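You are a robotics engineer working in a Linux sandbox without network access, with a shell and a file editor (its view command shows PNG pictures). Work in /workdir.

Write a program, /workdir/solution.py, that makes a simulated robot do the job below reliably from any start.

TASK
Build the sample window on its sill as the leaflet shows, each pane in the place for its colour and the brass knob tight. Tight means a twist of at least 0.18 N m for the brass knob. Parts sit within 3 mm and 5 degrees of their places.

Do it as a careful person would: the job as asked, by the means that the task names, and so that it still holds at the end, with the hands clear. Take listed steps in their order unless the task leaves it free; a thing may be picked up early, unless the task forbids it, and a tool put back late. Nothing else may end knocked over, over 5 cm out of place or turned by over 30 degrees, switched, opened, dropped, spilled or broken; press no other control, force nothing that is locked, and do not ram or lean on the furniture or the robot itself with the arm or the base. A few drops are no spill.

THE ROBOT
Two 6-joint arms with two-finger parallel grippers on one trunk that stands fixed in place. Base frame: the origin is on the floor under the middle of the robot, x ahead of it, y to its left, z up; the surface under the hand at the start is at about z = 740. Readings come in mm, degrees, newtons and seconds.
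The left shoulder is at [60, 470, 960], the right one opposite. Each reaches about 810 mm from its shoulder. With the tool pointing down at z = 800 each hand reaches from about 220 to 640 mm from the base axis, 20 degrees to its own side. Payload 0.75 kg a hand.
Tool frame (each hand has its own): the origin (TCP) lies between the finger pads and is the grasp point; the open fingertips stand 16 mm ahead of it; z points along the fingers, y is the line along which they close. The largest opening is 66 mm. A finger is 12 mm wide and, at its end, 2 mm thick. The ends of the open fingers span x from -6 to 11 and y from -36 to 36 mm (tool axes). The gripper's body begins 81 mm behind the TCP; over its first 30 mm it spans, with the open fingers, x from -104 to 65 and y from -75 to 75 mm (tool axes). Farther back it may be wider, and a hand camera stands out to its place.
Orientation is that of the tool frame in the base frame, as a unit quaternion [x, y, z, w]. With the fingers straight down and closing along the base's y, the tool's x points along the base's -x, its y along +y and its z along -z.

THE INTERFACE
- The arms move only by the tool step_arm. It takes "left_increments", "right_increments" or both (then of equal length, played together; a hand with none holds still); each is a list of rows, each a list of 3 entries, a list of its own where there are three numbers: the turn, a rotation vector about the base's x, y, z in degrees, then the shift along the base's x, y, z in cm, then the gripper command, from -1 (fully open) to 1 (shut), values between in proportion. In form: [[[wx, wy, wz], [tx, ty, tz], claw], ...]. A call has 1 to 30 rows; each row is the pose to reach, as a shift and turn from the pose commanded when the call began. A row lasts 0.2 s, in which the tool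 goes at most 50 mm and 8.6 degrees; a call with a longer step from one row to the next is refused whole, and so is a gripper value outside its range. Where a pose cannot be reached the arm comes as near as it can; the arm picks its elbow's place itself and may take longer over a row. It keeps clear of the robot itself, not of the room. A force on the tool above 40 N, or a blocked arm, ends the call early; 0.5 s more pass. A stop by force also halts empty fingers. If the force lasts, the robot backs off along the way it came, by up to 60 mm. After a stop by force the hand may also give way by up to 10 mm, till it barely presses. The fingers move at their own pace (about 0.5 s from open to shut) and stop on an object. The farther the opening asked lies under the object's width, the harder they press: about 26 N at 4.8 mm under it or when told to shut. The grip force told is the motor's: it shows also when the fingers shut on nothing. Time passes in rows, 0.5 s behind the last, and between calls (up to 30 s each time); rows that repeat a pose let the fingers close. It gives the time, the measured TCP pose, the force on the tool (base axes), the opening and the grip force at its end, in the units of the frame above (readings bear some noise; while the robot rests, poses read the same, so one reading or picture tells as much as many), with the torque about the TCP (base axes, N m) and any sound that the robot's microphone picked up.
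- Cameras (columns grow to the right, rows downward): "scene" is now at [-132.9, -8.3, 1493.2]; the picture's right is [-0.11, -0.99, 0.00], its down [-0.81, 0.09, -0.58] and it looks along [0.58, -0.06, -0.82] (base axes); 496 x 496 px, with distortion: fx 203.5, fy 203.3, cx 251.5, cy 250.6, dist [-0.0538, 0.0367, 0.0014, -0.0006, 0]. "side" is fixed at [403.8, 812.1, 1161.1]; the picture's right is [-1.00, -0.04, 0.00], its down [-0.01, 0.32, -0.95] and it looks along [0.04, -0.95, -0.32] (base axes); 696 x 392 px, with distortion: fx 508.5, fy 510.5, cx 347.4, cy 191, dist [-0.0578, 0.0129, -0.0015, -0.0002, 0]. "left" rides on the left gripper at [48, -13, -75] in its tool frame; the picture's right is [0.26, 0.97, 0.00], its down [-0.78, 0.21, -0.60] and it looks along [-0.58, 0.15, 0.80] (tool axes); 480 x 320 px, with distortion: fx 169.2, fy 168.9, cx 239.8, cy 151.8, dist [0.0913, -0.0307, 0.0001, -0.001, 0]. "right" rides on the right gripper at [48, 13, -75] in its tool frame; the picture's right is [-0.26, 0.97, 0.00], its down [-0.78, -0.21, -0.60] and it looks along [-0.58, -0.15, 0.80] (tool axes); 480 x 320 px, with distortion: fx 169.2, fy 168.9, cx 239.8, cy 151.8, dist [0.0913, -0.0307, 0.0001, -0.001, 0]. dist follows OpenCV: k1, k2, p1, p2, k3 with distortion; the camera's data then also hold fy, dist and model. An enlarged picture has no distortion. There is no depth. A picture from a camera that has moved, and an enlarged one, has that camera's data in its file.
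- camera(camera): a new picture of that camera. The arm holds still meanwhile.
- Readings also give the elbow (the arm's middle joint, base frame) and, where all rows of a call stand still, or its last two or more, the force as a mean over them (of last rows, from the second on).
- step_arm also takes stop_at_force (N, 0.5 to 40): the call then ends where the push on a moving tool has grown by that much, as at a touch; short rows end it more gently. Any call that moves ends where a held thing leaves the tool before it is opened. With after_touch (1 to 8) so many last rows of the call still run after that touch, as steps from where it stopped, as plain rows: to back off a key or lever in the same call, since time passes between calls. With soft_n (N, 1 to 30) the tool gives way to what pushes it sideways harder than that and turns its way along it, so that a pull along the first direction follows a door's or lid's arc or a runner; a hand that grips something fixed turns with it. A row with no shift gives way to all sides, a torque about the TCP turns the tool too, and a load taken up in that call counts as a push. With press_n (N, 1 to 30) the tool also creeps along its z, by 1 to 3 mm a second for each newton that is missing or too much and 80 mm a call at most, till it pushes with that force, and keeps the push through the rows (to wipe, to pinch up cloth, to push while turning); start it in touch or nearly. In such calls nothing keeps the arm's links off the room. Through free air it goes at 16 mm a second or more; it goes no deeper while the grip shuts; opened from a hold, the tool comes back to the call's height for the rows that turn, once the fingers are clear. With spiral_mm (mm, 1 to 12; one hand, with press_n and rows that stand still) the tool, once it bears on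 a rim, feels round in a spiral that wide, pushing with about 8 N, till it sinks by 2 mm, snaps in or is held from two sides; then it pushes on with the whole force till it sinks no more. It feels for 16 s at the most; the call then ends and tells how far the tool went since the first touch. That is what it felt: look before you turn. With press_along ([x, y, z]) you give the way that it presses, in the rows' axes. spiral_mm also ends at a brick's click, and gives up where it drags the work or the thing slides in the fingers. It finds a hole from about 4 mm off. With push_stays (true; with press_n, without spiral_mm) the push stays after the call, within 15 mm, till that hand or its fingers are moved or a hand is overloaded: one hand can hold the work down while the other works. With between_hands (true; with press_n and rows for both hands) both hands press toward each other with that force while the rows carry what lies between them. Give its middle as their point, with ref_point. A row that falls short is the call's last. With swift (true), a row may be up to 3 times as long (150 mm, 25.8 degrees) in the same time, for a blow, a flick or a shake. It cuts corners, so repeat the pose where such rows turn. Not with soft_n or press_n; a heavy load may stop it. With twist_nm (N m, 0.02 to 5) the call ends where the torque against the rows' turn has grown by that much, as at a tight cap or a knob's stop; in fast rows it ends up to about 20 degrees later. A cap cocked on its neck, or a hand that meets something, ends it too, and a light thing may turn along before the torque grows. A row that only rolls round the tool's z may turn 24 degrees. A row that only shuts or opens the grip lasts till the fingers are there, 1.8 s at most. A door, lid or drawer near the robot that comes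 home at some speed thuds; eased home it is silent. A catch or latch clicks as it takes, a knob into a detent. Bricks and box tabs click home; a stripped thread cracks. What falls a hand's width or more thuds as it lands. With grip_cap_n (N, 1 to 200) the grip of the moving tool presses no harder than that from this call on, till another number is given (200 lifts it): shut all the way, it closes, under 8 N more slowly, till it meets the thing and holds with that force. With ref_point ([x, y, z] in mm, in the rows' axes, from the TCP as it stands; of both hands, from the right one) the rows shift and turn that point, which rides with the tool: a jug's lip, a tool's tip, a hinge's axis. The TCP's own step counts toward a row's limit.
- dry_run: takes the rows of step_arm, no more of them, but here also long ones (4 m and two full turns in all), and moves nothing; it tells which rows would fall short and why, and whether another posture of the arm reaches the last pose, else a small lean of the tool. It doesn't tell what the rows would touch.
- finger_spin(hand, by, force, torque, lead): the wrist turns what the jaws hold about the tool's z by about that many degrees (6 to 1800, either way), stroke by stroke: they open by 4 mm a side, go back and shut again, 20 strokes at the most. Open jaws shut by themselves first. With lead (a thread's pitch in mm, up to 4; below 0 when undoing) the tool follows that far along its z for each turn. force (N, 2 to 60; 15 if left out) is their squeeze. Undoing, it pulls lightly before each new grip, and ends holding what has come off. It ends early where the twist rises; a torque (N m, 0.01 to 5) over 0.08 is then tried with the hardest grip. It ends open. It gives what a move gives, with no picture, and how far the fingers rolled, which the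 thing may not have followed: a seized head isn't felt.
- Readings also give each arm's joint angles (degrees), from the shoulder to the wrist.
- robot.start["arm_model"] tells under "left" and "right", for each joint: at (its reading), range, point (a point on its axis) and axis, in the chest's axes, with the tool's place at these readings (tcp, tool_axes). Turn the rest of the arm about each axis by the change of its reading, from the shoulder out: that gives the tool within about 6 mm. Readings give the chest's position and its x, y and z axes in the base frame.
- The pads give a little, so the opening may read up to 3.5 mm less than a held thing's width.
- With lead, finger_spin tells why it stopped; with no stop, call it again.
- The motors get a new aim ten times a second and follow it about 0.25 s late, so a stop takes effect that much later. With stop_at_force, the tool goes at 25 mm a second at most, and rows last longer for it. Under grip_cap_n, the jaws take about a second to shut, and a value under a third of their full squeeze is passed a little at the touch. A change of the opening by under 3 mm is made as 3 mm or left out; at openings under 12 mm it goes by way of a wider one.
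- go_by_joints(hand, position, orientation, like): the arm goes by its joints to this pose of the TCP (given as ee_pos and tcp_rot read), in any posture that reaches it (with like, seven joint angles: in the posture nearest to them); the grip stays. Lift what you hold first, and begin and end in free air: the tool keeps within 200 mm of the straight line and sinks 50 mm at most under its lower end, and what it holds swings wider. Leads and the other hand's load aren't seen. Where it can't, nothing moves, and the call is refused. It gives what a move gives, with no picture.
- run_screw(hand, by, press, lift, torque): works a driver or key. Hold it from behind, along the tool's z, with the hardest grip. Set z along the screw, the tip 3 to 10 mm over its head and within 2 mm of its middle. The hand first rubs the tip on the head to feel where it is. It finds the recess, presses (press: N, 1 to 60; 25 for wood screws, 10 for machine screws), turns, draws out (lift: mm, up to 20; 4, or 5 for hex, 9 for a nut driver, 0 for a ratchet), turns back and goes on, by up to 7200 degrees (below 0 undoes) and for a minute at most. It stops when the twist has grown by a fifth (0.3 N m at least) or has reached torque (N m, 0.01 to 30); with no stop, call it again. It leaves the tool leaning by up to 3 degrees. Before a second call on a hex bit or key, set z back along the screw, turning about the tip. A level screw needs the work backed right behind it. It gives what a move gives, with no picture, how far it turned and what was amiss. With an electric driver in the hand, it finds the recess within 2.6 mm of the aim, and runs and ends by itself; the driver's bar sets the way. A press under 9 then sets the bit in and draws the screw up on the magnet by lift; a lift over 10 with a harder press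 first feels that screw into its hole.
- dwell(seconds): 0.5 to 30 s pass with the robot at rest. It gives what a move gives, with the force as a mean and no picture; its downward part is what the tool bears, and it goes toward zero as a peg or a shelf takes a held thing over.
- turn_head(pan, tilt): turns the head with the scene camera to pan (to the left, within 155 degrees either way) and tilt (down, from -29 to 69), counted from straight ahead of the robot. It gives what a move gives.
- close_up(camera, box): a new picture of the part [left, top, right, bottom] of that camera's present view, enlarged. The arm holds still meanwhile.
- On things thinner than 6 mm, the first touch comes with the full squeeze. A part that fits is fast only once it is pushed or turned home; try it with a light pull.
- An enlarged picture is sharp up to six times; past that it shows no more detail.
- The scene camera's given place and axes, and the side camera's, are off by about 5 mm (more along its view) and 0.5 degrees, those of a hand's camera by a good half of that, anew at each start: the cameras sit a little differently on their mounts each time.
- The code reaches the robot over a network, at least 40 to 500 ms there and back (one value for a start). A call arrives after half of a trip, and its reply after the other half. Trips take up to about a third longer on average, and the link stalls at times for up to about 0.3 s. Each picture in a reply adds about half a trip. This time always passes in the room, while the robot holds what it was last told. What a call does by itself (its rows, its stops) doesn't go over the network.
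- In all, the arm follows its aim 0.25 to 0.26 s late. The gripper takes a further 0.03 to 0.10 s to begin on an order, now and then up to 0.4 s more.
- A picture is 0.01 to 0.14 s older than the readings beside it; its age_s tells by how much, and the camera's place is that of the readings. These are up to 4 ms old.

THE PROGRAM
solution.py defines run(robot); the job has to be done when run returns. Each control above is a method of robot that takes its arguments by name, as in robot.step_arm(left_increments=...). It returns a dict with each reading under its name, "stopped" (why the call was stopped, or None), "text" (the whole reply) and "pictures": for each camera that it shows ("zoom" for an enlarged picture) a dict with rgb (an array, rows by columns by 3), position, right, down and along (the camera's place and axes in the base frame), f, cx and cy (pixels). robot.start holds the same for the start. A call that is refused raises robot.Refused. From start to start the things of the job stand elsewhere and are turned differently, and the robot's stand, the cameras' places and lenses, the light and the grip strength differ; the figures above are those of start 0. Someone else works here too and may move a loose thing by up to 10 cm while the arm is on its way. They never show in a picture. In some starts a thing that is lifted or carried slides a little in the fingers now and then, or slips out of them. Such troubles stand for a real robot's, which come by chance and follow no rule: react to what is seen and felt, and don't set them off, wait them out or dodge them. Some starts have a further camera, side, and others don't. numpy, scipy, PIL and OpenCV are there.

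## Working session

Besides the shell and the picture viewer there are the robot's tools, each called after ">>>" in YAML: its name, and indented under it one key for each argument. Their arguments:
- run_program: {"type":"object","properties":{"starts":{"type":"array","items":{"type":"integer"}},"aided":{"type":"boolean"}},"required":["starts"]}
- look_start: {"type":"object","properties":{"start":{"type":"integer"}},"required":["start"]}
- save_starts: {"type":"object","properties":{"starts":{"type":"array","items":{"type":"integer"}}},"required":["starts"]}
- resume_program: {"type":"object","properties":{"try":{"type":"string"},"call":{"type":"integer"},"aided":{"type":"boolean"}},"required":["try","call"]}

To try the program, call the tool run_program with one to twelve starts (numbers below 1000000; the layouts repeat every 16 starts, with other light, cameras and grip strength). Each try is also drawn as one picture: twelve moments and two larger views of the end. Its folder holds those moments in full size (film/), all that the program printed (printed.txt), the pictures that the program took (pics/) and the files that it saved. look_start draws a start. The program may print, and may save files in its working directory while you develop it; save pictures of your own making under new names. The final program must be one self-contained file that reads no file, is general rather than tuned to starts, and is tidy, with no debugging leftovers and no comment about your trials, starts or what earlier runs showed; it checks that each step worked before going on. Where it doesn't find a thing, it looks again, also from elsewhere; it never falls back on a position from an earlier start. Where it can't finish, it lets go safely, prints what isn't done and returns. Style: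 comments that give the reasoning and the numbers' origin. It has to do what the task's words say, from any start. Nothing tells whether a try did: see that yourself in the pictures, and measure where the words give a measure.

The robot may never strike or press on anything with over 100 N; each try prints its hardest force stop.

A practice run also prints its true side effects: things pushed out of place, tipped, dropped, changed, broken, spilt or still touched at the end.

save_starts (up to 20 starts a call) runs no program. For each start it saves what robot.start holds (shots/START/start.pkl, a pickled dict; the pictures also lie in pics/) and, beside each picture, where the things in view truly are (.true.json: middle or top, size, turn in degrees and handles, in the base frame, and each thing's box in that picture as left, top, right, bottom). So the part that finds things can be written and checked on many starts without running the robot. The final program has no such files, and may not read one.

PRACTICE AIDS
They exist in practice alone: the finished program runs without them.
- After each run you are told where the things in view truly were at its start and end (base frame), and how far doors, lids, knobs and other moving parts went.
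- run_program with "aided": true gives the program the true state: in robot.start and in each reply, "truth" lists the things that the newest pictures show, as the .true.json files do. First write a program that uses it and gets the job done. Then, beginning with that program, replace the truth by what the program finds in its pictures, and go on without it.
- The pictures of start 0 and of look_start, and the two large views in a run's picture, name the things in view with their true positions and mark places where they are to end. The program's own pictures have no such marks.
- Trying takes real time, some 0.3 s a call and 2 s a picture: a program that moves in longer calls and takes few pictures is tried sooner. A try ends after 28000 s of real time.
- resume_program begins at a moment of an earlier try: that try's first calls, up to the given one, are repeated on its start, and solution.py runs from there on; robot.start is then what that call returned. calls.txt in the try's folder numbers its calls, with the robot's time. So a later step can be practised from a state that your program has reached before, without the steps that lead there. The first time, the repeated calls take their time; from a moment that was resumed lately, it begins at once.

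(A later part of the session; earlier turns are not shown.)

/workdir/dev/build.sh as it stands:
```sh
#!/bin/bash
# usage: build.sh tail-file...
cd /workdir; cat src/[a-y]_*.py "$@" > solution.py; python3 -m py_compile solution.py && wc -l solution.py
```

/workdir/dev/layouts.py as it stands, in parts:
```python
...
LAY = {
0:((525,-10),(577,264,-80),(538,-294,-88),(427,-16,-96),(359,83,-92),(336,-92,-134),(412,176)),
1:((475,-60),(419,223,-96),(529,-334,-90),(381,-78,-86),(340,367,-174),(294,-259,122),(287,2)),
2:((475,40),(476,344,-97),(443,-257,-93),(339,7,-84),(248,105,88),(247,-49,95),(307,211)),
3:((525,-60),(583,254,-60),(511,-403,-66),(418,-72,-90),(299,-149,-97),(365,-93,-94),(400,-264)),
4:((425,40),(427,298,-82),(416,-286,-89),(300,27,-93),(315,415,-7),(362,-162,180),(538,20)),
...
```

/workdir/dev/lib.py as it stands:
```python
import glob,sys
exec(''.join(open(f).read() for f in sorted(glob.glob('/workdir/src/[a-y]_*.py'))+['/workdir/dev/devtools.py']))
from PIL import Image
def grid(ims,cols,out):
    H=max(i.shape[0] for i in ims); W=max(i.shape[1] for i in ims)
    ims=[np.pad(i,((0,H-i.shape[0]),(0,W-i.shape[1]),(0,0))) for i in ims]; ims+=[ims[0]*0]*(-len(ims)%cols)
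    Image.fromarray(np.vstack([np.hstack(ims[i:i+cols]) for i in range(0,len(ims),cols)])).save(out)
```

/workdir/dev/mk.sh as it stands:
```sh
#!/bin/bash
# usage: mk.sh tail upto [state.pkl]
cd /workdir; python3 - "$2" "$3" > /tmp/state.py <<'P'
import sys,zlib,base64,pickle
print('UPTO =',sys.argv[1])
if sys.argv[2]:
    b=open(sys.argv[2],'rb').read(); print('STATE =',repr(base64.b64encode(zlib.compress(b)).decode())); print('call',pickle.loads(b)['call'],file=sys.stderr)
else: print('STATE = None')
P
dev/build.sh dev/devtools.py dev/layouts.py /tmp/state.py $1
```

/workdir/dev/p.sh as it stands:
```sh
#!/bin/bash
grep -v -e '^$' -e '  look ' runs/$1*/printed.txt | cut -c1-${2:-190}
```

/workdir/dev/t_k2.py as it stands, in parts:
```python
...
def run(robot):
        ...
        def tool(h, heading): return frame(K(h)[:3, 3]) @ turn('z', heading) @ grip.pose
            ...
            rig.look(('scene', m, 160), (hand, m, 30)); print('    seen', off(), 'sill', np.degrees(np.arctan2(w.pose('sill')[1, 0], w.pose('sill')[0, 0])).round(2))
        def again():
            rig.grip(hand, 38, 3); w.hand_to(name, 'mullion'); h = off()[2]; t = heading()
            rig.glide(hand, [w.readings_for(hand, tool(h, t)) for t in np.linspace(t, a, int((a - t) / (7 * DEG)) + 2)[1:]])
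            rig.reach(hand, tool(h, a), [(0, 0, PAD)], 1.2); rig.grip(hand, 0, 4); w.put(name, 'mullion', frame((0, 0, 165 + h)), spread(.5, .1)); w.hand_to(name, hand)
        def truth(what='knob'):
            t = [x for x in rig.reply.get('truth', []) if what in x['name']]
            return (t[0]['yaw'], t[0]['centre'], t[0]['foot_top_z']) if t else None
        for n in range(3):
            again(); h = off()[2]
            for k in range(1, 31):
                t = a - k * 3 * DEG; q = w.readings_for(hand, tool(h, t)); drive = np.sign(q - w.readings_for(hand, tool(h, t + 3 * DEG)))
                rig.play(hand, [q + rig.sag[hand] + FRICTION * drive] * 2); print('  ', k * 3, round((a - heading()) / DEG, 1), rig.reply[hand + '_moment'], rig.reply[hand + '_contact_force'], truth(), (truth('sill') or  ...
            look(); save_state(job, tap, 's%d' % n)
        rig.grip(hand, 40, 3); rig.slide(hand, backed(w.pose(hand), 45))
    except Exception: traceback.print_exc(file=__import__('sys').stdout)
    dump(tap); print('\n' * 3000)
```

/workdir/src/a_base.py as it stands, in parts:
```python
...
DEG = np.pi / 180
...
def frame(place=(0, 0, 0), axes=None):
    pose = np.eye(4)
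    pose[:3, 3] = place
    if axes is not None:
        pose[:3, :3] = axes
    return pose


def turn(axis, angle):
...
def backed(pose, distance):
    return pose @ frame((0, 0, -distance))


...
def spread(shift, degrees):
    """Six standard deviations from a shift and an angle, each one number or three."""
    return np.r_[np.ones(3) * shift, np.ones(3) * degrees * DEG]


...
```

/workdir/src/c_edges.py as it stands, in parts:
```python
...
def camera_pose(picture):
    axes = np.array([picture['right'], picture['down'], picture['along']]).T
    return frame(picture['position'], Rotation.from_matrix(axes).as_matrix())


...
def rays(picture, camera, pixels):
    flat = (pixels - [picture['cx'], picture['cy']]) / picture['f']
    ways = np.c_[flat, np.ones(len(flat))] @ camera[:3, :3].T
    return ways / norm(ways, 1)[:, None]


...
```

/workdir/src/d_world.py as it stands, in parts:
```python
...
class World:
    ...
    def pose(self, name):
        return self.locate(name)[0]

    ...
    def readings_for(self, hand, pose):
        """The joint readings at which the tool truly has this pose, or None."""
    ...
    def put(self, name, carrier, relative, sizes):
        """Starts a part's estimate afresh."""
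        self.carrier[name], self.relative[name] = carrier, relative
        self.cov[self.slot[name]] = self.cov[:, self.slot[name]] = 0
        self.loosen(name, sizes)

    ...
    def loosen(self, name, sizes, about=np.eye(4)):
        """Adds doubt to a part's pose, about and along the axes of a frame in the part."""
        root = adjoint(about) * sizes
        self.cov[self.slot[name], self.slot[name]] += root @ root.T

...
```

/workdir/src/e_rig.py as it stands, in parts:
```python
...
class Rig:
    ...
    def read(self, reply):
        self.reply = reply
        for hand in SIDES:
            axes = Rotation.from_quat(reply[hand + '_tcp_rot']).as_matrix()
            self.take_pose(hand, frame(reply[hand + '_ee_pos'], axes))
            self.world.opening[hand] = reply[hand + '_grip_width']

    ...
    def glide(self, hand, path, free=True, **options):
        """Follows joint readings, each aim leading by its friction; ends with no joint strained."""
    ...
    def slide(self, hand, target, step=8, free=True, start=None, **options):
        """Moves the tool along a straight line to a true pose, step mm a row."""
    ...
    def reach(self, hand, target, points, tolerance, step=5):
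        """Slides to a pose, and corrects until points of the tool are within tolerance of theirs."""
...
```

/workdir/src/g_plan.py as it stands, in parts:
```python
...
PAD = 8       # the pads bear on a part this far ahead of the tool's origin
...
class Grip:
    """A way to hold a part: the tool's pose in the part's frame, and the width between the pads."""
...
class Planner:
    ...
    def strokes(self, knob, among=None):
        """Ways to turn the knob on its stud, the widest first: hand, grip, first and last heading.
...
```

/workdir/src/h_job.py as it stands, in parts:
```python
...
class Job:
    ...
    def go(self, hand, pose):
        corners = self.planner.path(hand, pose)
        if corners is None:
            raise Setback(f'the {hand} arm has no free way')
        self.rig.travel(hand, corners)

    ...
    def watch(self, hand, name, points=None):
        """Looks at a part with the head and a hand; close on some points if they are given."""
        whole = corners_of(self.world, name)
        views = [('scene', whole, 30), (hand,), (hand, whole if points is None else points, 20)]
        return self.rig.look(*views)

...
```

```bash
cd /workdir && dev/p.sh 022 220
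```

```text
L w27 at(0,16) tilt 50 az 0 camdn 0.0 -95.0 0.14025376734323936
     reach [-0.56  1.09  1.32]
     reach [ 0.08 -0.45  4.69]
     reach [-0.29 -1.76  0.55]
     reach [-0.61 -0.85 -2.47]
     reach [-0.39 -0.84 -0.87]
   3 3.1 [0.2, -0.07, 0.25] [12.8, -22.0, -0.1] (-151.0, [525.0, -7.0, 947.0], [935.0, 959.0]) -90.0
   6 6.2 [0.23, 0.04, 0.27] [15.3, -26.6, -0.4] (-155.0, [525.0, -8.0, 947.0], [935.0, 959.0]) -90.0
   9 9.2 [0.22, -0.03, 0.25] [16.2, -26.5, 0.3] (-157.0, [524.0, -7.0, 947.0], [935.0, 959.0]) -90.0
   12 12.4 [0.2, -0.05, 0.23] [16.5, -24.5, 0.7] (-160.0, [524.0, -7.0, 947.0], [935.0, 959.0]) -90.0
   15 15.3 [0.33, -0.02, 0.21] [14.9, -23.2, 0.1] (-164.0, [524.0, -8.0, 947.0], [935.0, 959.0]) -90.0
   18 18.2 [0.29, 0.02, 0.23] [15.1, -23.2, -0.6] (-166.0, [524.0, -8.0, 947.0], [935.0, 959.0]) -90.0
   21 21.3 [0.24, -0.02, 0.21] [14.6, -22.3, -0.2] (-170.0, [524.0, -7.0, 947.0], [935.0, 959.0]) -90.0
   24 24.3 [0.23, -0.01, 0.23] [13.8, -20.8, -0.1] (-172.0, [524.0, -7.0, 947.0], [935.0, 959.0]) -90.0
   27 27.4 [0.3, 0.04, 0.17] [13.0, -19.5, -1.8] (-176.0, [524.0, -7.0, 947.0], [935.0, 959.0]) -90.0
   30 30.3 [-0.08, -0.18, -0.07] [9.3, -13.0, -2.9] (-179.0, [524.0, -7.0, 947.0], [935.0, 959.0]) -90.0
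   33 33.1 [0.24, 0.16, 0.15] [14.2, -21.0, -1.0] (179.0, [524.0, -7.0, 947.0], [935.0, 959.0]) -90.0
   36 36.4 [0.28, 0.21, 0.17] [16.9, -20.3, -0.2] (175.0, [525.0, -7.0, 947.0], [935.0, 959.0]) -90.0
   39 39.1 [0.34, 0.13, 0.12] [15.6, -20.4, -0.8] (173.0, [524.0, -7.0, 947.0], [935.0, 959.0]) -90.0
   42 42.0 [0.37, 0.12, 0.09] [16.5, -20.3, 0.0] (170.0, [524.0, -7.0, 947.0], [935.0, 959.0]) -90.0
   45 45.3 [0.25, 0.16, 0.03] [16.6, -20.9, -0.5] (166.0, [524.0, -7.0, 947.0], [935.0, 959.0]) -90.0
   48 48.3 [-0.21, -0.2, 0.08] [-15.4, 14.9, 0.2] (163.0, [523.0, -7.0, 947.0], [935.0, 959.0]) -90.0
   51 50.9 [-0.16, -0.28, 0.05] [-15.6, 12.0, 0.3] (160.0, [523.0, -7.0, 947.0], [935.0, 959.0]) -90.0
   54 53.7 [-0.1, -0.26, 0.1] [-17.3, 11.6, -0.3] (158.0, [523.0, -7.0, 947.0], [935.0, 959.0]) -90.0
   57 56.7 [-0.1, -0.32, 0.13] [-17.0, 11.9, 0.8] (155.0, [523.0, -7.0, 947.0], [935.0, 960.0]) -90.0
   60 60.0 [0.13, -0.06, 0.04] [-10.9, 8.5, -0.4] (151.0, [523.0, -7.0, 948.0], [935.0, 960.0]) -90.0
   63 63.0 [-0.03, -0.24, 0.16] [-17.8, 12.7, -0.4] (148.0, [523.0, -7.0, 948.0], [935.0, 960.0]) -90.0
   66 65.8 [-0.02, -0.28, 0.17] [-18.0, 12.5, 0.0] (145.0, [523.0, -7.0, 948.0], [935.0, 960.0]) -90.0
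   69 69.1 [0.02, -0.39, 0.17] [-18.8, 11.4, -0.3] (142.0, [523.0, -7.0, 948.0], [935.0, 960.0]) -90.0
   72 71.7 [-0.04, -0.3, 0.19] [-19.4, 13.0, 0.1] (140.0, [522.0, -7.0, 948.0], [936.0, 960.0]) -90.0
   75 75.1 [-0.19, -0.21, 0.25] [-20.5, 12.8, -0.1] (136.0, [523.0, -7.0, 948.0], [936.0, 960.0]) -90.0
   78 77.9 [0.02, -0.33, 0.24] [-20.6, 13.8, -0.2] (134.0, [523.0, -7.0, 948.0], [936.0, 960.0]) -90.0
   81 81.0 [0.06, -0.18, 0.19] [-16.4, 8.9, -0.4] (131.0, [523.0, -7.0, 948.0], [936.0, 960.0]) -90.0
   84 83.9 [-0.01, -0.34, 0.22] [-22.5, 13.7, 0.4] (128.0, [523.0, -7.0, 948.0], [936.0, 960.0]) -90.0
   87 86.8 [0.04, -0.24, 0.25] [-24.2, 15.0, -0.4] (125.0, [524.0, -7.0, 948.0], [936.0, 960.0]) -90.0
   90 89.8 [-0.04, -0.24, 0.26] [-25.7, 15.2, -0.7] (122.0, [523.0, -7.0, 948.0], [936.0, 960.0]) -90.0
    seen [-0.13 -1.48 -1.37] sill -90.15
== s0 (call 976, 1314 s)
     reach [-0.31 -0.17  0.08]
   3 3.3 [0.31, -0.03, 0.26] [16.9, -27.9, 0.8] (118.0, [525.0, -9.0, 947.0], [935.0, 959.0]) -90.0
   6 6.1 [0.25, -0.08, 0.24] [17.1, -27.6, 0.0] (116.0, [525.0, -8.0, 947.0], [935.0, 959.0]) -90.0
   9 9.4 [0.26, 0.01, 0.28] [16.5, -25.7, -0.8] (112.0, [524.0, -8.0, 947.0], [935.0, 959.0]) -90.0
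   12 12.1 [0.32, 0.12, 0.27] [16.6, -24.9, -1.0] (110.0, [524.0, -8.0, 947.0], [935.0, 959.0]) -90.0
   15 15.3 [0.17, 0.1, 0.26] [15.8, -23.5, -0.8] (106.0, [524.0, -9.0, 947.0], [935.0, 959.0]) -90.0
   18 18.2 [0.24, 0.14, 0.29] [15.0, -23.2, -0.7] (104.0, [524.0, -8.0, 947.0], [935.0, 959.0]) -90.0
   21 21.1 [0.29, -0.07, 0.19] [13.6, -20.4, -3.1] (101.0, [525.0, -9.0, 947.0], [935.0, 959.0]) -90.0
   24 24.3 [0.36, 0.06, 0.23] [14.2, -21.0, -1.5] (97.0, [524.0, -9.0, 947.0], [935.0, 959.0]) -90.0
   27 27.1 [0.26, 0.2, 0.21] [15.2, -22.6, -2.1] (94.0, [524.0, -9.0, 947.0], [935.0, 959.0]) -90.0
   30 30.4 [0.21, 0.15, 0.15] [13.2, -18.7, -2.2] (91.0, [524.0, -9.0, 947.0], [935.0, 959.0]) -90.0
   33 33.3 [0.34, -0.09, 0.21] [10.4, -14.2, -3.4] (88.0, [523.0, -9.0, 947.0], [935.0, 959.0]) -90.0
   36 36.1 [0.4, 0.07, 0.15] [15.1, -20.5, -2.3] (85.0, [523.0, -9.0, 947.0], [935.0, 959.0]) -90.0
   39 39.0 [0.38, 0.13, 0.14] [13.0, -17.2, -3.1] (83.0, [524.0, -9.0, 947.0], [935.0, 959.0]) -90.0
   42 42.3 [0.32, 0.03, 0.09] [13.0, -17.3, -3.5] (79.0, [524.0, -9.0, 947.0], [935.0, 959.0]) -90.0
   45 45.4 [0.4, 0.15, 0.04] [16.2, -20.1, -1.4] (76.0, [524.0, -9.0, 947.0], [935.0, 959.0]) -90.0
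   48 48.1 [-0.12, -0.41, 0.11] [-10.7, 8.0, -0.6] (73.0, [523.0, -9.0, 947.0], [935.0, 959.0]) -90.0
   51 51.2 [-0.02, -0.32, 0.12] [-16.1, 11.3, 0.7] (70.0, [523.0, -9.0, 947.0], [935.0, 959.0]) -90.0
   54 54.2 [-0.04, -0.34, 0.17] [-13.6, 9.5, 0.1] (67.0, [523.0, -9.0, 947.0], [935.0, 959.0]) -90.0
   57 57.2 [0.01, -0.3, 0.2] [-16.4, 11.0, -1.0] (64.0, [523.0, -9.0, 947.0], [935.0, 959.0]) -90.0
   60 60.4 [0.07, -0.37, 0.16] [-16.9, 11.2, -0.6] (61.0, [523.0, -9.0, 947.0], [935.0, 959.0]) -90.0
   63 63.1 [-0.1, -0.33, 0.18] [-17.9, 11.3, -0.4] (58.0, [523.0, -9.0, 947.0], [935.0, 959.0]) -90.0
   66 66.1 [0.08, -0.36, 0.26] [-17.3, 11.3, 0.3] (55.0, [523.0, -9.0, 947.0], [935.0, 959.0]) -90.0
   69 69.1 [0.03, -0.22, 0.25] [-13.9, 7.9, 0.7] (52.0, [523.0, -9.0, 947.0], [935.0, 959.0]) -90.0
   72 72.0 [-0.06, -0.38, 0.3] [-18.7, 10.3, -0.5] (50.0, [523.0, -9.0, 947.0], [935.0, 959.0]) -90.0
   75 75.0 [-0.03, -0.42, 0.29] [-19.0, 11.1, 0.6] (47.0, [523.0, -9.0, 947.0], [935.0, 959.0]) -90.0
   78 78.0 [-0.16, -0.27, 0.35] [-19.3, 11.2, -0.7] (44.0, [523.0, -9.0, 947.0], [935.0, 959.0]) -90.0
   81 80.8 [-0.04, -0.28, 0.39] [-21.5, 11.3, -0.3] (41.0, [523.0, -9.0, 947.0], [935.0, 959.0]) -90.0
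   84 83.8 [-0.28, -0.18, 0.43] [-23.2, 12.6, 0.7] (38.0, [523.0, -9.0, 947.0], [935.0, 959.0]) -90.0
   87 86.9 [-0.06, -0.29, 0.43] [-22.6, 13.6, 0.4] (36.0, [523.0, -9.0, 947.0], [935.0, 959.0]) -90.0
   90 89.8 [-0.03, -0.2, 0.47] [-24.4, 14.0, 0.7] (34.0, [524.0, -9.0, 947.0], [935.0, 959.0]) -90.0
    seen [ 0.55 -1.22 -1.76] sill -90.54
== s1 (call 1012, 1355 s)
     reach [-0.77  0.04 -2.02]
     reach [ 0.74 -1.13 -2.54]
     reach [ 0.35 -1.03  0.55]
   3 3.3 [0.16, 0.04, 0.42] [15.9, -29.1, 0.4] (34.0, [524.0, -10.0, 947.0], [935.0, 959.0]) -90.0
   6 6.1 [0.15, 0.19, 0.38] [16.5, -26.3, 1.9] (34.0, [524.0, -10.0, 947.0], [935.0, 959.0]) -90.0
   9 9.0 [0.15, 0.21, 0.41] [16.6, -26.2, 0.4] (34.0, [524.0, -10.0, 947.0], [935.0, 959.0]) -90.0
   12 12.1 [0.29, 0.0, 0.47] [13.4, -22.5, 0.0] (34.0, [525.0, -10.0, 947.0], [935.0, 959.0]) -90.0
   15 14.9 [0.25, 0.0, 0.46] [15.3, -24.7, -0.4] (33.0, [525.0, -10.0, 947.0], [935.0, 959.0]) -90.0
   18 18.2 [0.28, 0.02, 0.39] [14.4, -22.4, -0.7] (33.0, [525.0, -10.0, 947.0], [935.0, 959.0]) -90.0
   21 20.5 [0.25, 0.01, 0.37] [14.6, -23.2, -1.1] (33.0, [524.0, -10.0, 947.0], [935.0, 959.0]) -90.0
   24 24.0 [0.31, 0.05, 0.3] [14.7, -23.1, -1.0] (33.0, [524.0, -10.0, 947.0], [935.0, 959.0]) -90.0
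   27 27.0 [0.28, 0.02, 0.31] [14.8, -22.3, -1.5] (33.0, [523.0, -10.0, 947.0], [935.0, 959.0]) -90.0
   30 30.1 [0.31, 0.03, 0.29] [15.1, -20.7, -0.8] (33.0, [523.0, -10.0, 947.0], [935.0, 959.0]) -90.0
   33 33.1 [0.33, 0.05, 0.29] [14.8, -20.9, -0.8] (33.0, [522.0, -9.0, 947.0], [935.0, 959.0]) -90.0
   36 36.0 [0.33, 0.06, 0.31] [15.2, -21.3, -1.7] (32.0, [522.0, -9.0, 947.0], [935.0, 959.0]) -90.0
   39 38.9 [0.32, 0.05, 0.27] [17.0, -22.2, 0.0] (32.0, [522.0, -9.0, 947.0], [935.0, 959.0]) -90.0
   42 42.2 [0.31, 0.13, 0.14] [16.8, -20.8, -0.2] (32.0, [522.0, -9.0, 947.0], [935.0, 959.0]) -90.0
   45 44.9 [0.31, 0.08, 0.18] [13.3, -17.2, -2.8] (32.0, [523.0, -9.0, 947.0], [935.0, 959.0]) -90.0
   48 48.0 [-0.02, -0.29, 0.23] [-15.9, 12.8, 0.0] (32.0, [523.0, -10.0, 947.0], [935.0, 959.0]) -90.0
   51 50.9 [-0.12, -0.32, 0.25] [-16.0, 13.4, 0.0] (32.0, [523.0, -10.0, 947.0], [935.0, 959.0]) -90.0
   54 54.1 [0.03, -0.2, 0.26] [-9.2, 6.4, 0.4] (31.0, [524.0, -10.0, 947.0], [935.0, 959.0]) -90.0
   57 56.9 [-0.03, -0.33, 0.32] [-17.6, 12.8, 0.4] (31.0, [524.0, -10.0, 947.0], [935.0, 959.0]) -90.0
   60 60.0 [-0.09, -0.27, 0.31] [-16.2, 12.3, 0.3] (31.0, [524.0, -10.0, 947.0], [935.0, 959.0]) -90.0
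   63 62.9 [-0.05, -0.29, 0.28] [-17.8, 12.5, 0.0] (31.0, [524.0, -10.0, 947.0], [935.0, 959.0]) -90.0
   66 65.9 [-0.04, -0.2, 0.26] [-18.1, 13.0, 0.3] (31.0, [524.0, -10.0, 947.0], [935.0, 959.0]) -90.0
   69 69.2 [-0.17, -0.14, 0.31] [-19.7, 12.9, -0.2] (31.0, [525.0, -10.0, 947.0], [935.0, 959.0]) -90.0
   72 71.8 [-0.03, -0.27, 0.35] [-18.9, 13.8, -0.1] (31.0, [524.0, -10.0, 947.0], [935.0, 959.0]) -90.0
   75 75.1 [0.02, -0.32, 0.33] [-19.5, 13.0, -0.3] (30.0, [525.0, -10.0, 947.0], [935.0, 959.0]) -90.0
   78 77.9 [0.03, -0.25, 0.41] [-17.7, 10.6, 0.2] (30.0, [523.0, -10.0, 947.0], [935.0, 959.0]) -90.0
   81 80.7 [-0.03, -0.27, 0.29] [-21.8, 13.4, 0.0] (30.0, [524.0, -10.0, 947.0], [935.0, 959.0]) -90.0
   84 83.9 [0.04, -0.19, 0.38] [-22.4, 14.1, -0.8] (30.0, [524.0, -10.0, 947.0], [935.0, 959.0]) -90.0
   87 86.7 [0.01, -0.32, 0.42] [-23.7, 14.4, -0.8] (30.0, [525.0, -10.0, 947.0], [935.0, 959.0]) -90.0
   90 89.7 [-0.01, -0.17, 0.5] [-18.8, 12.2, -0.1] (29.0, [525.0, -10.0, 947.0], [935.0, 959.0]) -90.0
    seen [-0.15 -1.02 -2.88] sill -90.56
== s2 (call 1050, 1398 s)
```

```bash
cd /workdir && python3 - <<'E'
s=open('dev/t_k2.py').read()
i=s.index("        for n in range(3):"); j=s.index("    except Exception")
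s=s[:i]+'''        def G(tilt, depth, z, flip=None):
            for fl in (0, np.pi):
                for sg in (1, -1):
                    g = Grip(backed(frame((0, 0, z)) @ turn('z', fl) @ turn('y', np.pi - sg * tilt * DEG), depth), 27.4)
                    if g.pose[0, 2] > 0 and (g.pose[2, 0] < 0) == (flip is None): return g
        rig.grip(hand, 40, 3); w.put(name, 'mullion', frame((0, 0, 165)), spread(.5, .1))
        for tilt, depth, z, step in ((50, 8, 16, 1), (50, 8, 16, 3), (50, 8, 16, 7), (50, 12, 16, 3), (50, 2, 16, 3), (50, -5, 16, 3), (70, 8, 16, 3), (70, 0, 16, 3), (40, 8, 16, 3)):
            grip = G(tilt, depth, z); found = P.strokes(K(), [(hand, grip)])
            if not found: print('none', tilt, depth); continue
            _, _, a, b = found[0]; b = max(b, a - 60 * DEG)
            rig.slide(hand, backed(w.pose(hand), 40)); job.go(hand, backed(tool(0, a), 40)); w.loosen(name, spread(1, .1)); job.watch(hand, name)
            rig.reach(hand, tool(0, a), [(0, 0, PAD)], 1.2); rig.grip(hand, 0, 5); y0 = truth(); wd = w.opening[hand]
            path = [w.readings_for(hand, tool(0, t)) for t in np.linspace(a, b, int((a - b) / (step * DEG)) + 1)[1:]]
            ok = rig.glide(hand, path, False); print('tilt', tilt, 'depth', depth, 'step', step, 'sweep', round((a - b) / DEG), y0, '->', truth(), 'width', wd, w.opening[hand], rig.reply[hand + '_gripper_force'])
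            job.watch(hand, name); rig.grip(hand, 42, 3)
        rig.slide(hand, backed(w.pose(hand), 45))
'''+s[j:]
open('dev/t_k3.py','w').write(s)
E
dev/mk.sh dev/t_k3.py 10 runs/022_start0/state_s1.pkl
```

```text
1442 solution.pycall 1012
```

>>> resume_program:
  try: "022_start0"
  call: 1012
  aided: true

```text
start 0: the program ran to its end; ended at 1547 s after 112 calls; force stops 0; side effects: none; picture: runs/023_start0/film.png
truly, at the start (base frame, mm): window stile middle [646.0, 276.0, 837.0], turned -80.0 degrees; window mullion middle [577.0, 264.0, 845.0], turned -80.0 degrees; window stile middle [508.0, 252.0, 837.0], turned 100.0 degrees; frosted pane middle [563.0, -293.0, 781.0], turned -88.0 degrees; bronze pane middle [463.0, -296.0, 781.0], turned -88.0 degrees; tinted pane middle [613.0, -291.0, 781.0], turned -88.0 degrees; solar pane middle [513.0, -294.0, 781.0], turned -88.0 degrees; glazing bar middle [359.0, 83.0, 748.0], turned -92.0 degrees; glazing bar middle [336.0, -92.0, 748.0], turned -134.0 degrees; head rail middle [427.0, -16.0, 749.0], turned -96.0 degrees; brass knob middle [412.0, 176.0, 752.0], turned 57.0 degrees; post block middle [577.0, 264.0, 754.0], turned -80.0 degrees; window sill middle [525.0, -10.0, 755.0], turned -90.0 degrees; pane block middle [538.0, -294.0, 750.0], turned -88.0 degrees
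truly, at the end (base frame, mm): window stile middle [525.0, 114.0, 839.0], turned -90.0 degrees; window mullion middle [525.0, -10.0, 848.0], turned -91.0 degrees; window stile middle [525.0, -134.0, 839.0], turned 90.0 degrees; frosted pane middle [525.0, 53.0, 802.0], turned -90.0 degrees; bronze pane middle [525.0, -71.0, 802.0], turned -90.0 degrees; tinted pane middle [525.0, 52.0, 884.0], turned -91.0 degrees; solar pane middle [524.0, -72.0, 884.0], turned -90.0 degrees; glazing bar middle [525.0, 53.0, 843.0], turned -91.0 degrees; glazing bar middle [525.0, -72.0, 843.0], turned -90.0 degrees; head rail middle [525.0, -10.0, 926.0], turned -90.0 degrees; brass knob middle [524.0, -10.0, 947.0], turned 27.0 degrees; window sill middle [525.0, -10.0, 755.0], turned -90.0 degrees; post block middle [575.0, 264.0, 754.0], turned -80.0 degrees; leaflet middle [827.0, -95.0, 873.0], turned -99.0 degrees; pane block middle [538.0, -294.0, 750.0], turned -88.0 degrees
```

```bash
cd /workdir && dev/p.sh 023 220 | grep -v reach
```

```text
L w27 at(0,16) tilt 50 az 0 camdn 0.0 -95.0 -89.86220198540116
tilt 50 depth 8 step 1 sweep 60 (36.0, [524.0, -9.0, 947.0], [935.0, 959.0]) -> (30.0, [524.0, -9.0, 947.0], [936.0, 959.0]) width 27.0 27.4 25.9
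tilt 50 depth 8 step 3 sweep 60 (31.0, [524.0, -10.0, 947.0], [935.0, 959.0]) -> (29.0, [521.0, -9.0, 947.0], [935.0, 960.0]) width 27.0 27.4 25.7
tilt 50 depth 8 step 7 sweep 60 (31.0, [524.0, -9.0, 947.0], [935.0, 959.0]) -> (28.0, [525.0, -10.0, 947.0], [935.0, 959.0]) width 27.0 27.4 26.0
tilt 50 depth 12 step 3 sweep 60 (29.0, [525.0, -9.0, 947.0], [935.0, 959.0]) -> (27.0, [527.0, -10.0, 947.0], [935.0, 959.0]) width 27.0 27.0 25.8
tilt 50 depth 2 step 3 sweep 20 (29.0, [525.0, -10.0, 947.0], [935.0, 959.0]) -> (27.0, [524.0, -10.0, 947.0], [935.0, 959.0]) width 27.0 25.8 25.8
none 50 -5
tilt 70 depth 8 step 3 sweep 35 (28.0, [524.0, -10.0, 949.0], [937.0, 960.0]) -> (27.0, [521.0, -9.0, 947.0], [935.0, 959.0]) width 27.4 27.0 25.8
tilt 70 depth 0 step 3 sweep 25 (28.0, [524.0, -10.0, 947.0], [935.0, 959.0]) -> (27.0, [519.0, -9.0, 947.0], [935.0, 959.0]) width 24.7 23.6 26.0
tilt 40 depth 8 step 3 sweep 60 (28.0, [524.0, -9.0, 947.0], [935.0, 959.0]) -> (26.0, [524.0, -10.0, 947.0], [935.0, 959.0]) width 27.0 27.4 26.1
```

```bash
cd /workdir && cat > dev/surv.py <<'E'
exec(open('/workdir/dev/lib.py').read()); exec(open('/workdir/dev/layouts.py').read())
def survey(s):
    d=glob.glob('/workdir/runs/00[789]_start%d'%s)[0]
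    if not os.path.exists(d+'/log.pkl'): return None
    return pickle.load(open(d+'/log.pkl','rb'))
E
python3 - <<'E'
exec(open('/workdir/dev/surv.py').read())
ims=[]
for s in (16,18,21,23,27,28):
    L=survey(s); ims+=[p['rgb'] for p in L['extra'][1:4]]
    print(s,[ (round(p['f']),p['rgb'].shape) for p in L['extra'][1:4]])
grid(ims[:9],3,'/tmp/a.png'); grid(ims[9:],3,'/tmp/b.png')
E
```

```text
16 [(794, (496, 496, 3)), (845, (496, 496, 3)), (791, (496, 496, 3))]
18 [(793, (496, 496, 3)), (850, (496, 496, 3)), (790, (496, 496, 3))]
21 [(793, (496, 496, 3)), (851, (496, 496, 3)), (790, (496, 496, 3))]
23 [(791, (496, 496, 3)), (850, (496, 496, 3)), (792, (496, 496, 3))]
27 [(792, (496, 496, 3)), (849, (496, 496, 3)), (794, (496, 496, 3))]
28 [(795, (496, 496, 3)), (846, (496, 496, 3)), (792, (496, 496, 3))]
```

View /tmp/a.png

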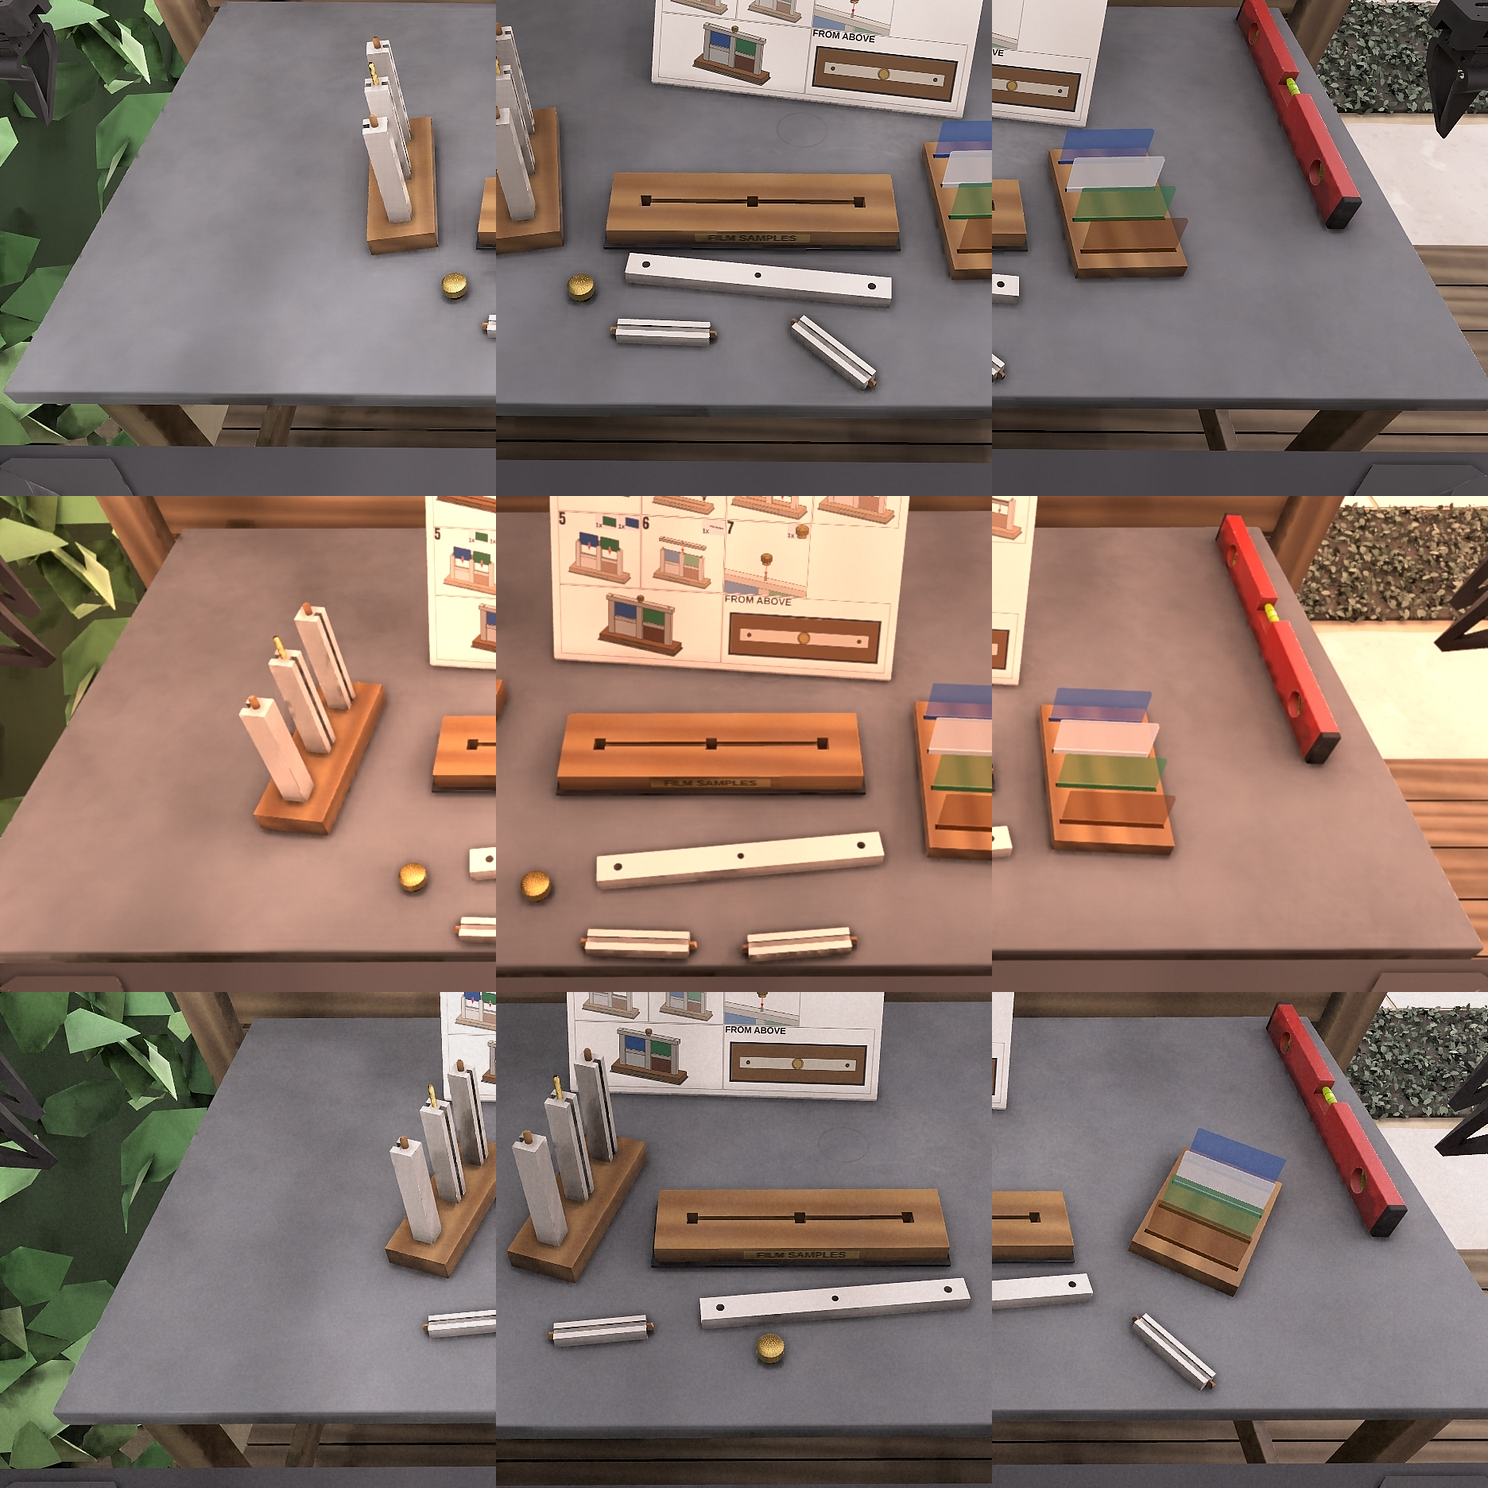

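View /tmp/b.png

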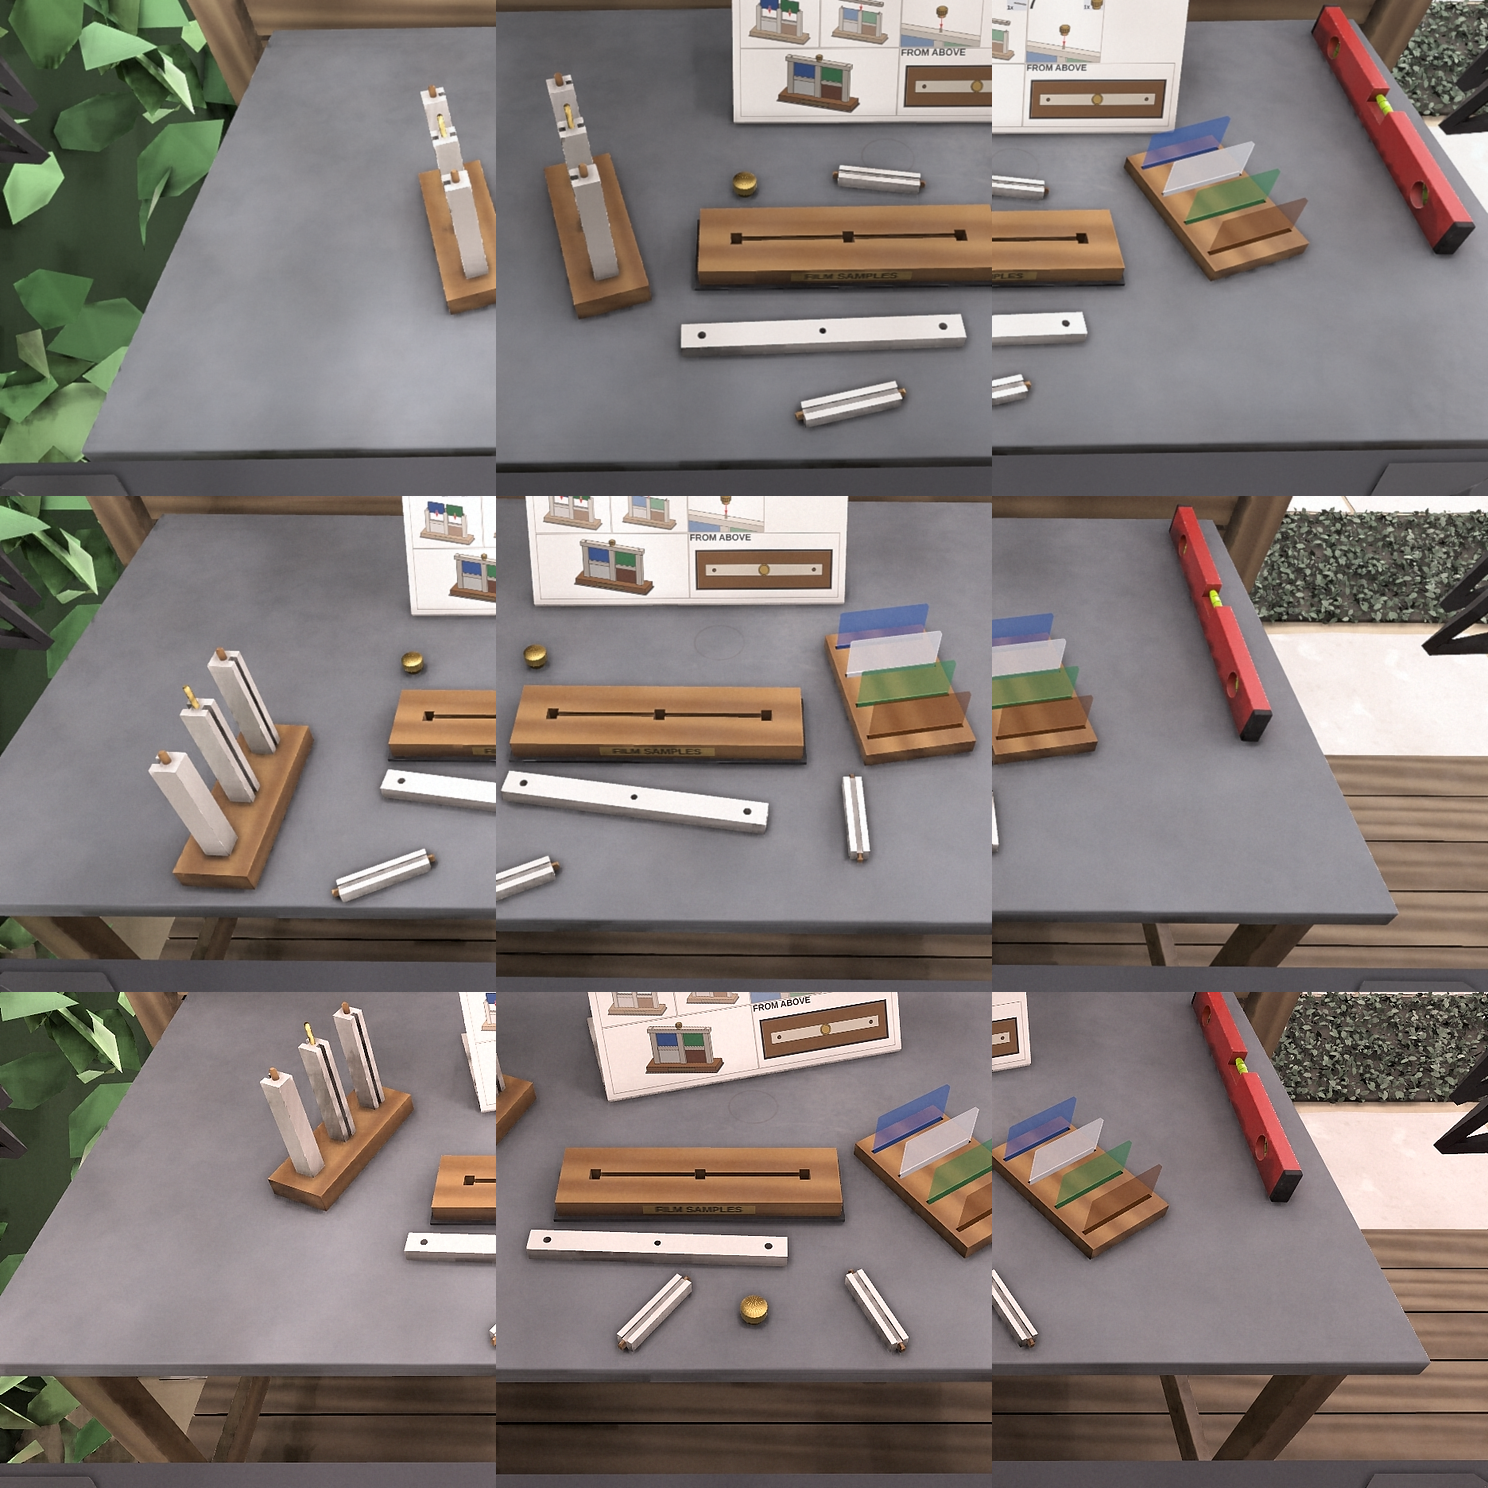

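```bash
cd /workdir && cp -r src /tmp/src_v1 && python3 - <<'E'
exec(open('/workdir/dev/surv.py').read())
# measure the level, leaflet and table edges by back-projection
def bp(p,uv,z):
    cam=camera_pose(p); w=rays(p,cam,np.array([uv],float))[0]; e=cam[:3,3]; return e+w*(z-e[2])/w[2]
L=survey(16); p=L['extra'][3]
im=cv2.resize(p['rgb'][:250,220:400],None,fx=4,fy=4,interpolation=cv2.INTER_CUBIC)
L2=survey(23); q=L2['extra'][3]
im2=cv2.resize(q['rgb'][:280,300:496],None,fx=3.5,fy=3.5,interpolation=cv2.INTER_CUBIC)
grid([im,im2,cv2.resize(L['extra'][4]['rgb'],None,fx=1.5,fy=1.5)],3,'/tmp/a.png')
for s in (16,18,23,27,28):
    L=survey(s); print(s,LAY[s%16][0],[t for t in L['start'].get('truth',[]) if 'leaf' in t['name'] or 'level' in t['name']])
E
grep -l leaflet shots/*/pics/*.true.json | head -2; python3 - <<'E'
import json,glob
for s in range(16):
    f=glob.glob('/workdir/shots/%d/pics/*scene*.true.json'%s)
    if f:
        d=json.load(open(f[0])); d=d if isinstance(d,list) else d.get('things',d)
        print(s,[(t['name'],t['centre'],t['size'],t['yaw'],t.get('tilt')) for t in d if t['name'] in('leaflet',) or 'level' in t['name']])
E
```

```text
16 (525, -10) []
18 (475, 40) []
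23 (475, -110) []
27 (525, 90) []
28 (575, 40) []
shots/1/pics/000_left.true.json
shots/1/pics/000_right.true.json
0 []
1 [('leaflet', [763.0, 43.0, 873.0], [420.0, 193.0, 265.0], -84.0, 0)]
2 [('leaflet', [711.0, 24.0, 873.0], [420.0, 193.0, 265.0], -95.0, 0)]
3 []
4 [('leaflet', [712.0, -64.0, 873.0], [420.0, 193.0, 265.0], -78.0, 0)]
5 []
6 [('leaflet', [722.0, 168.0, 873.0], [420.0, 193.0, 265.0], -102.0, 0)]
7 []
8 []
9 []
10 [('leaflet', [720.0, -94.0, 873.0], [420.0, 193.0, 265.0], -91.0, 0), ('spirit level', [640.0, -580.0, 766.0], [450.0, 22.0, 52.0], -2.0, 0)]
11 []
12 []
13 []
14 []
15 []
```

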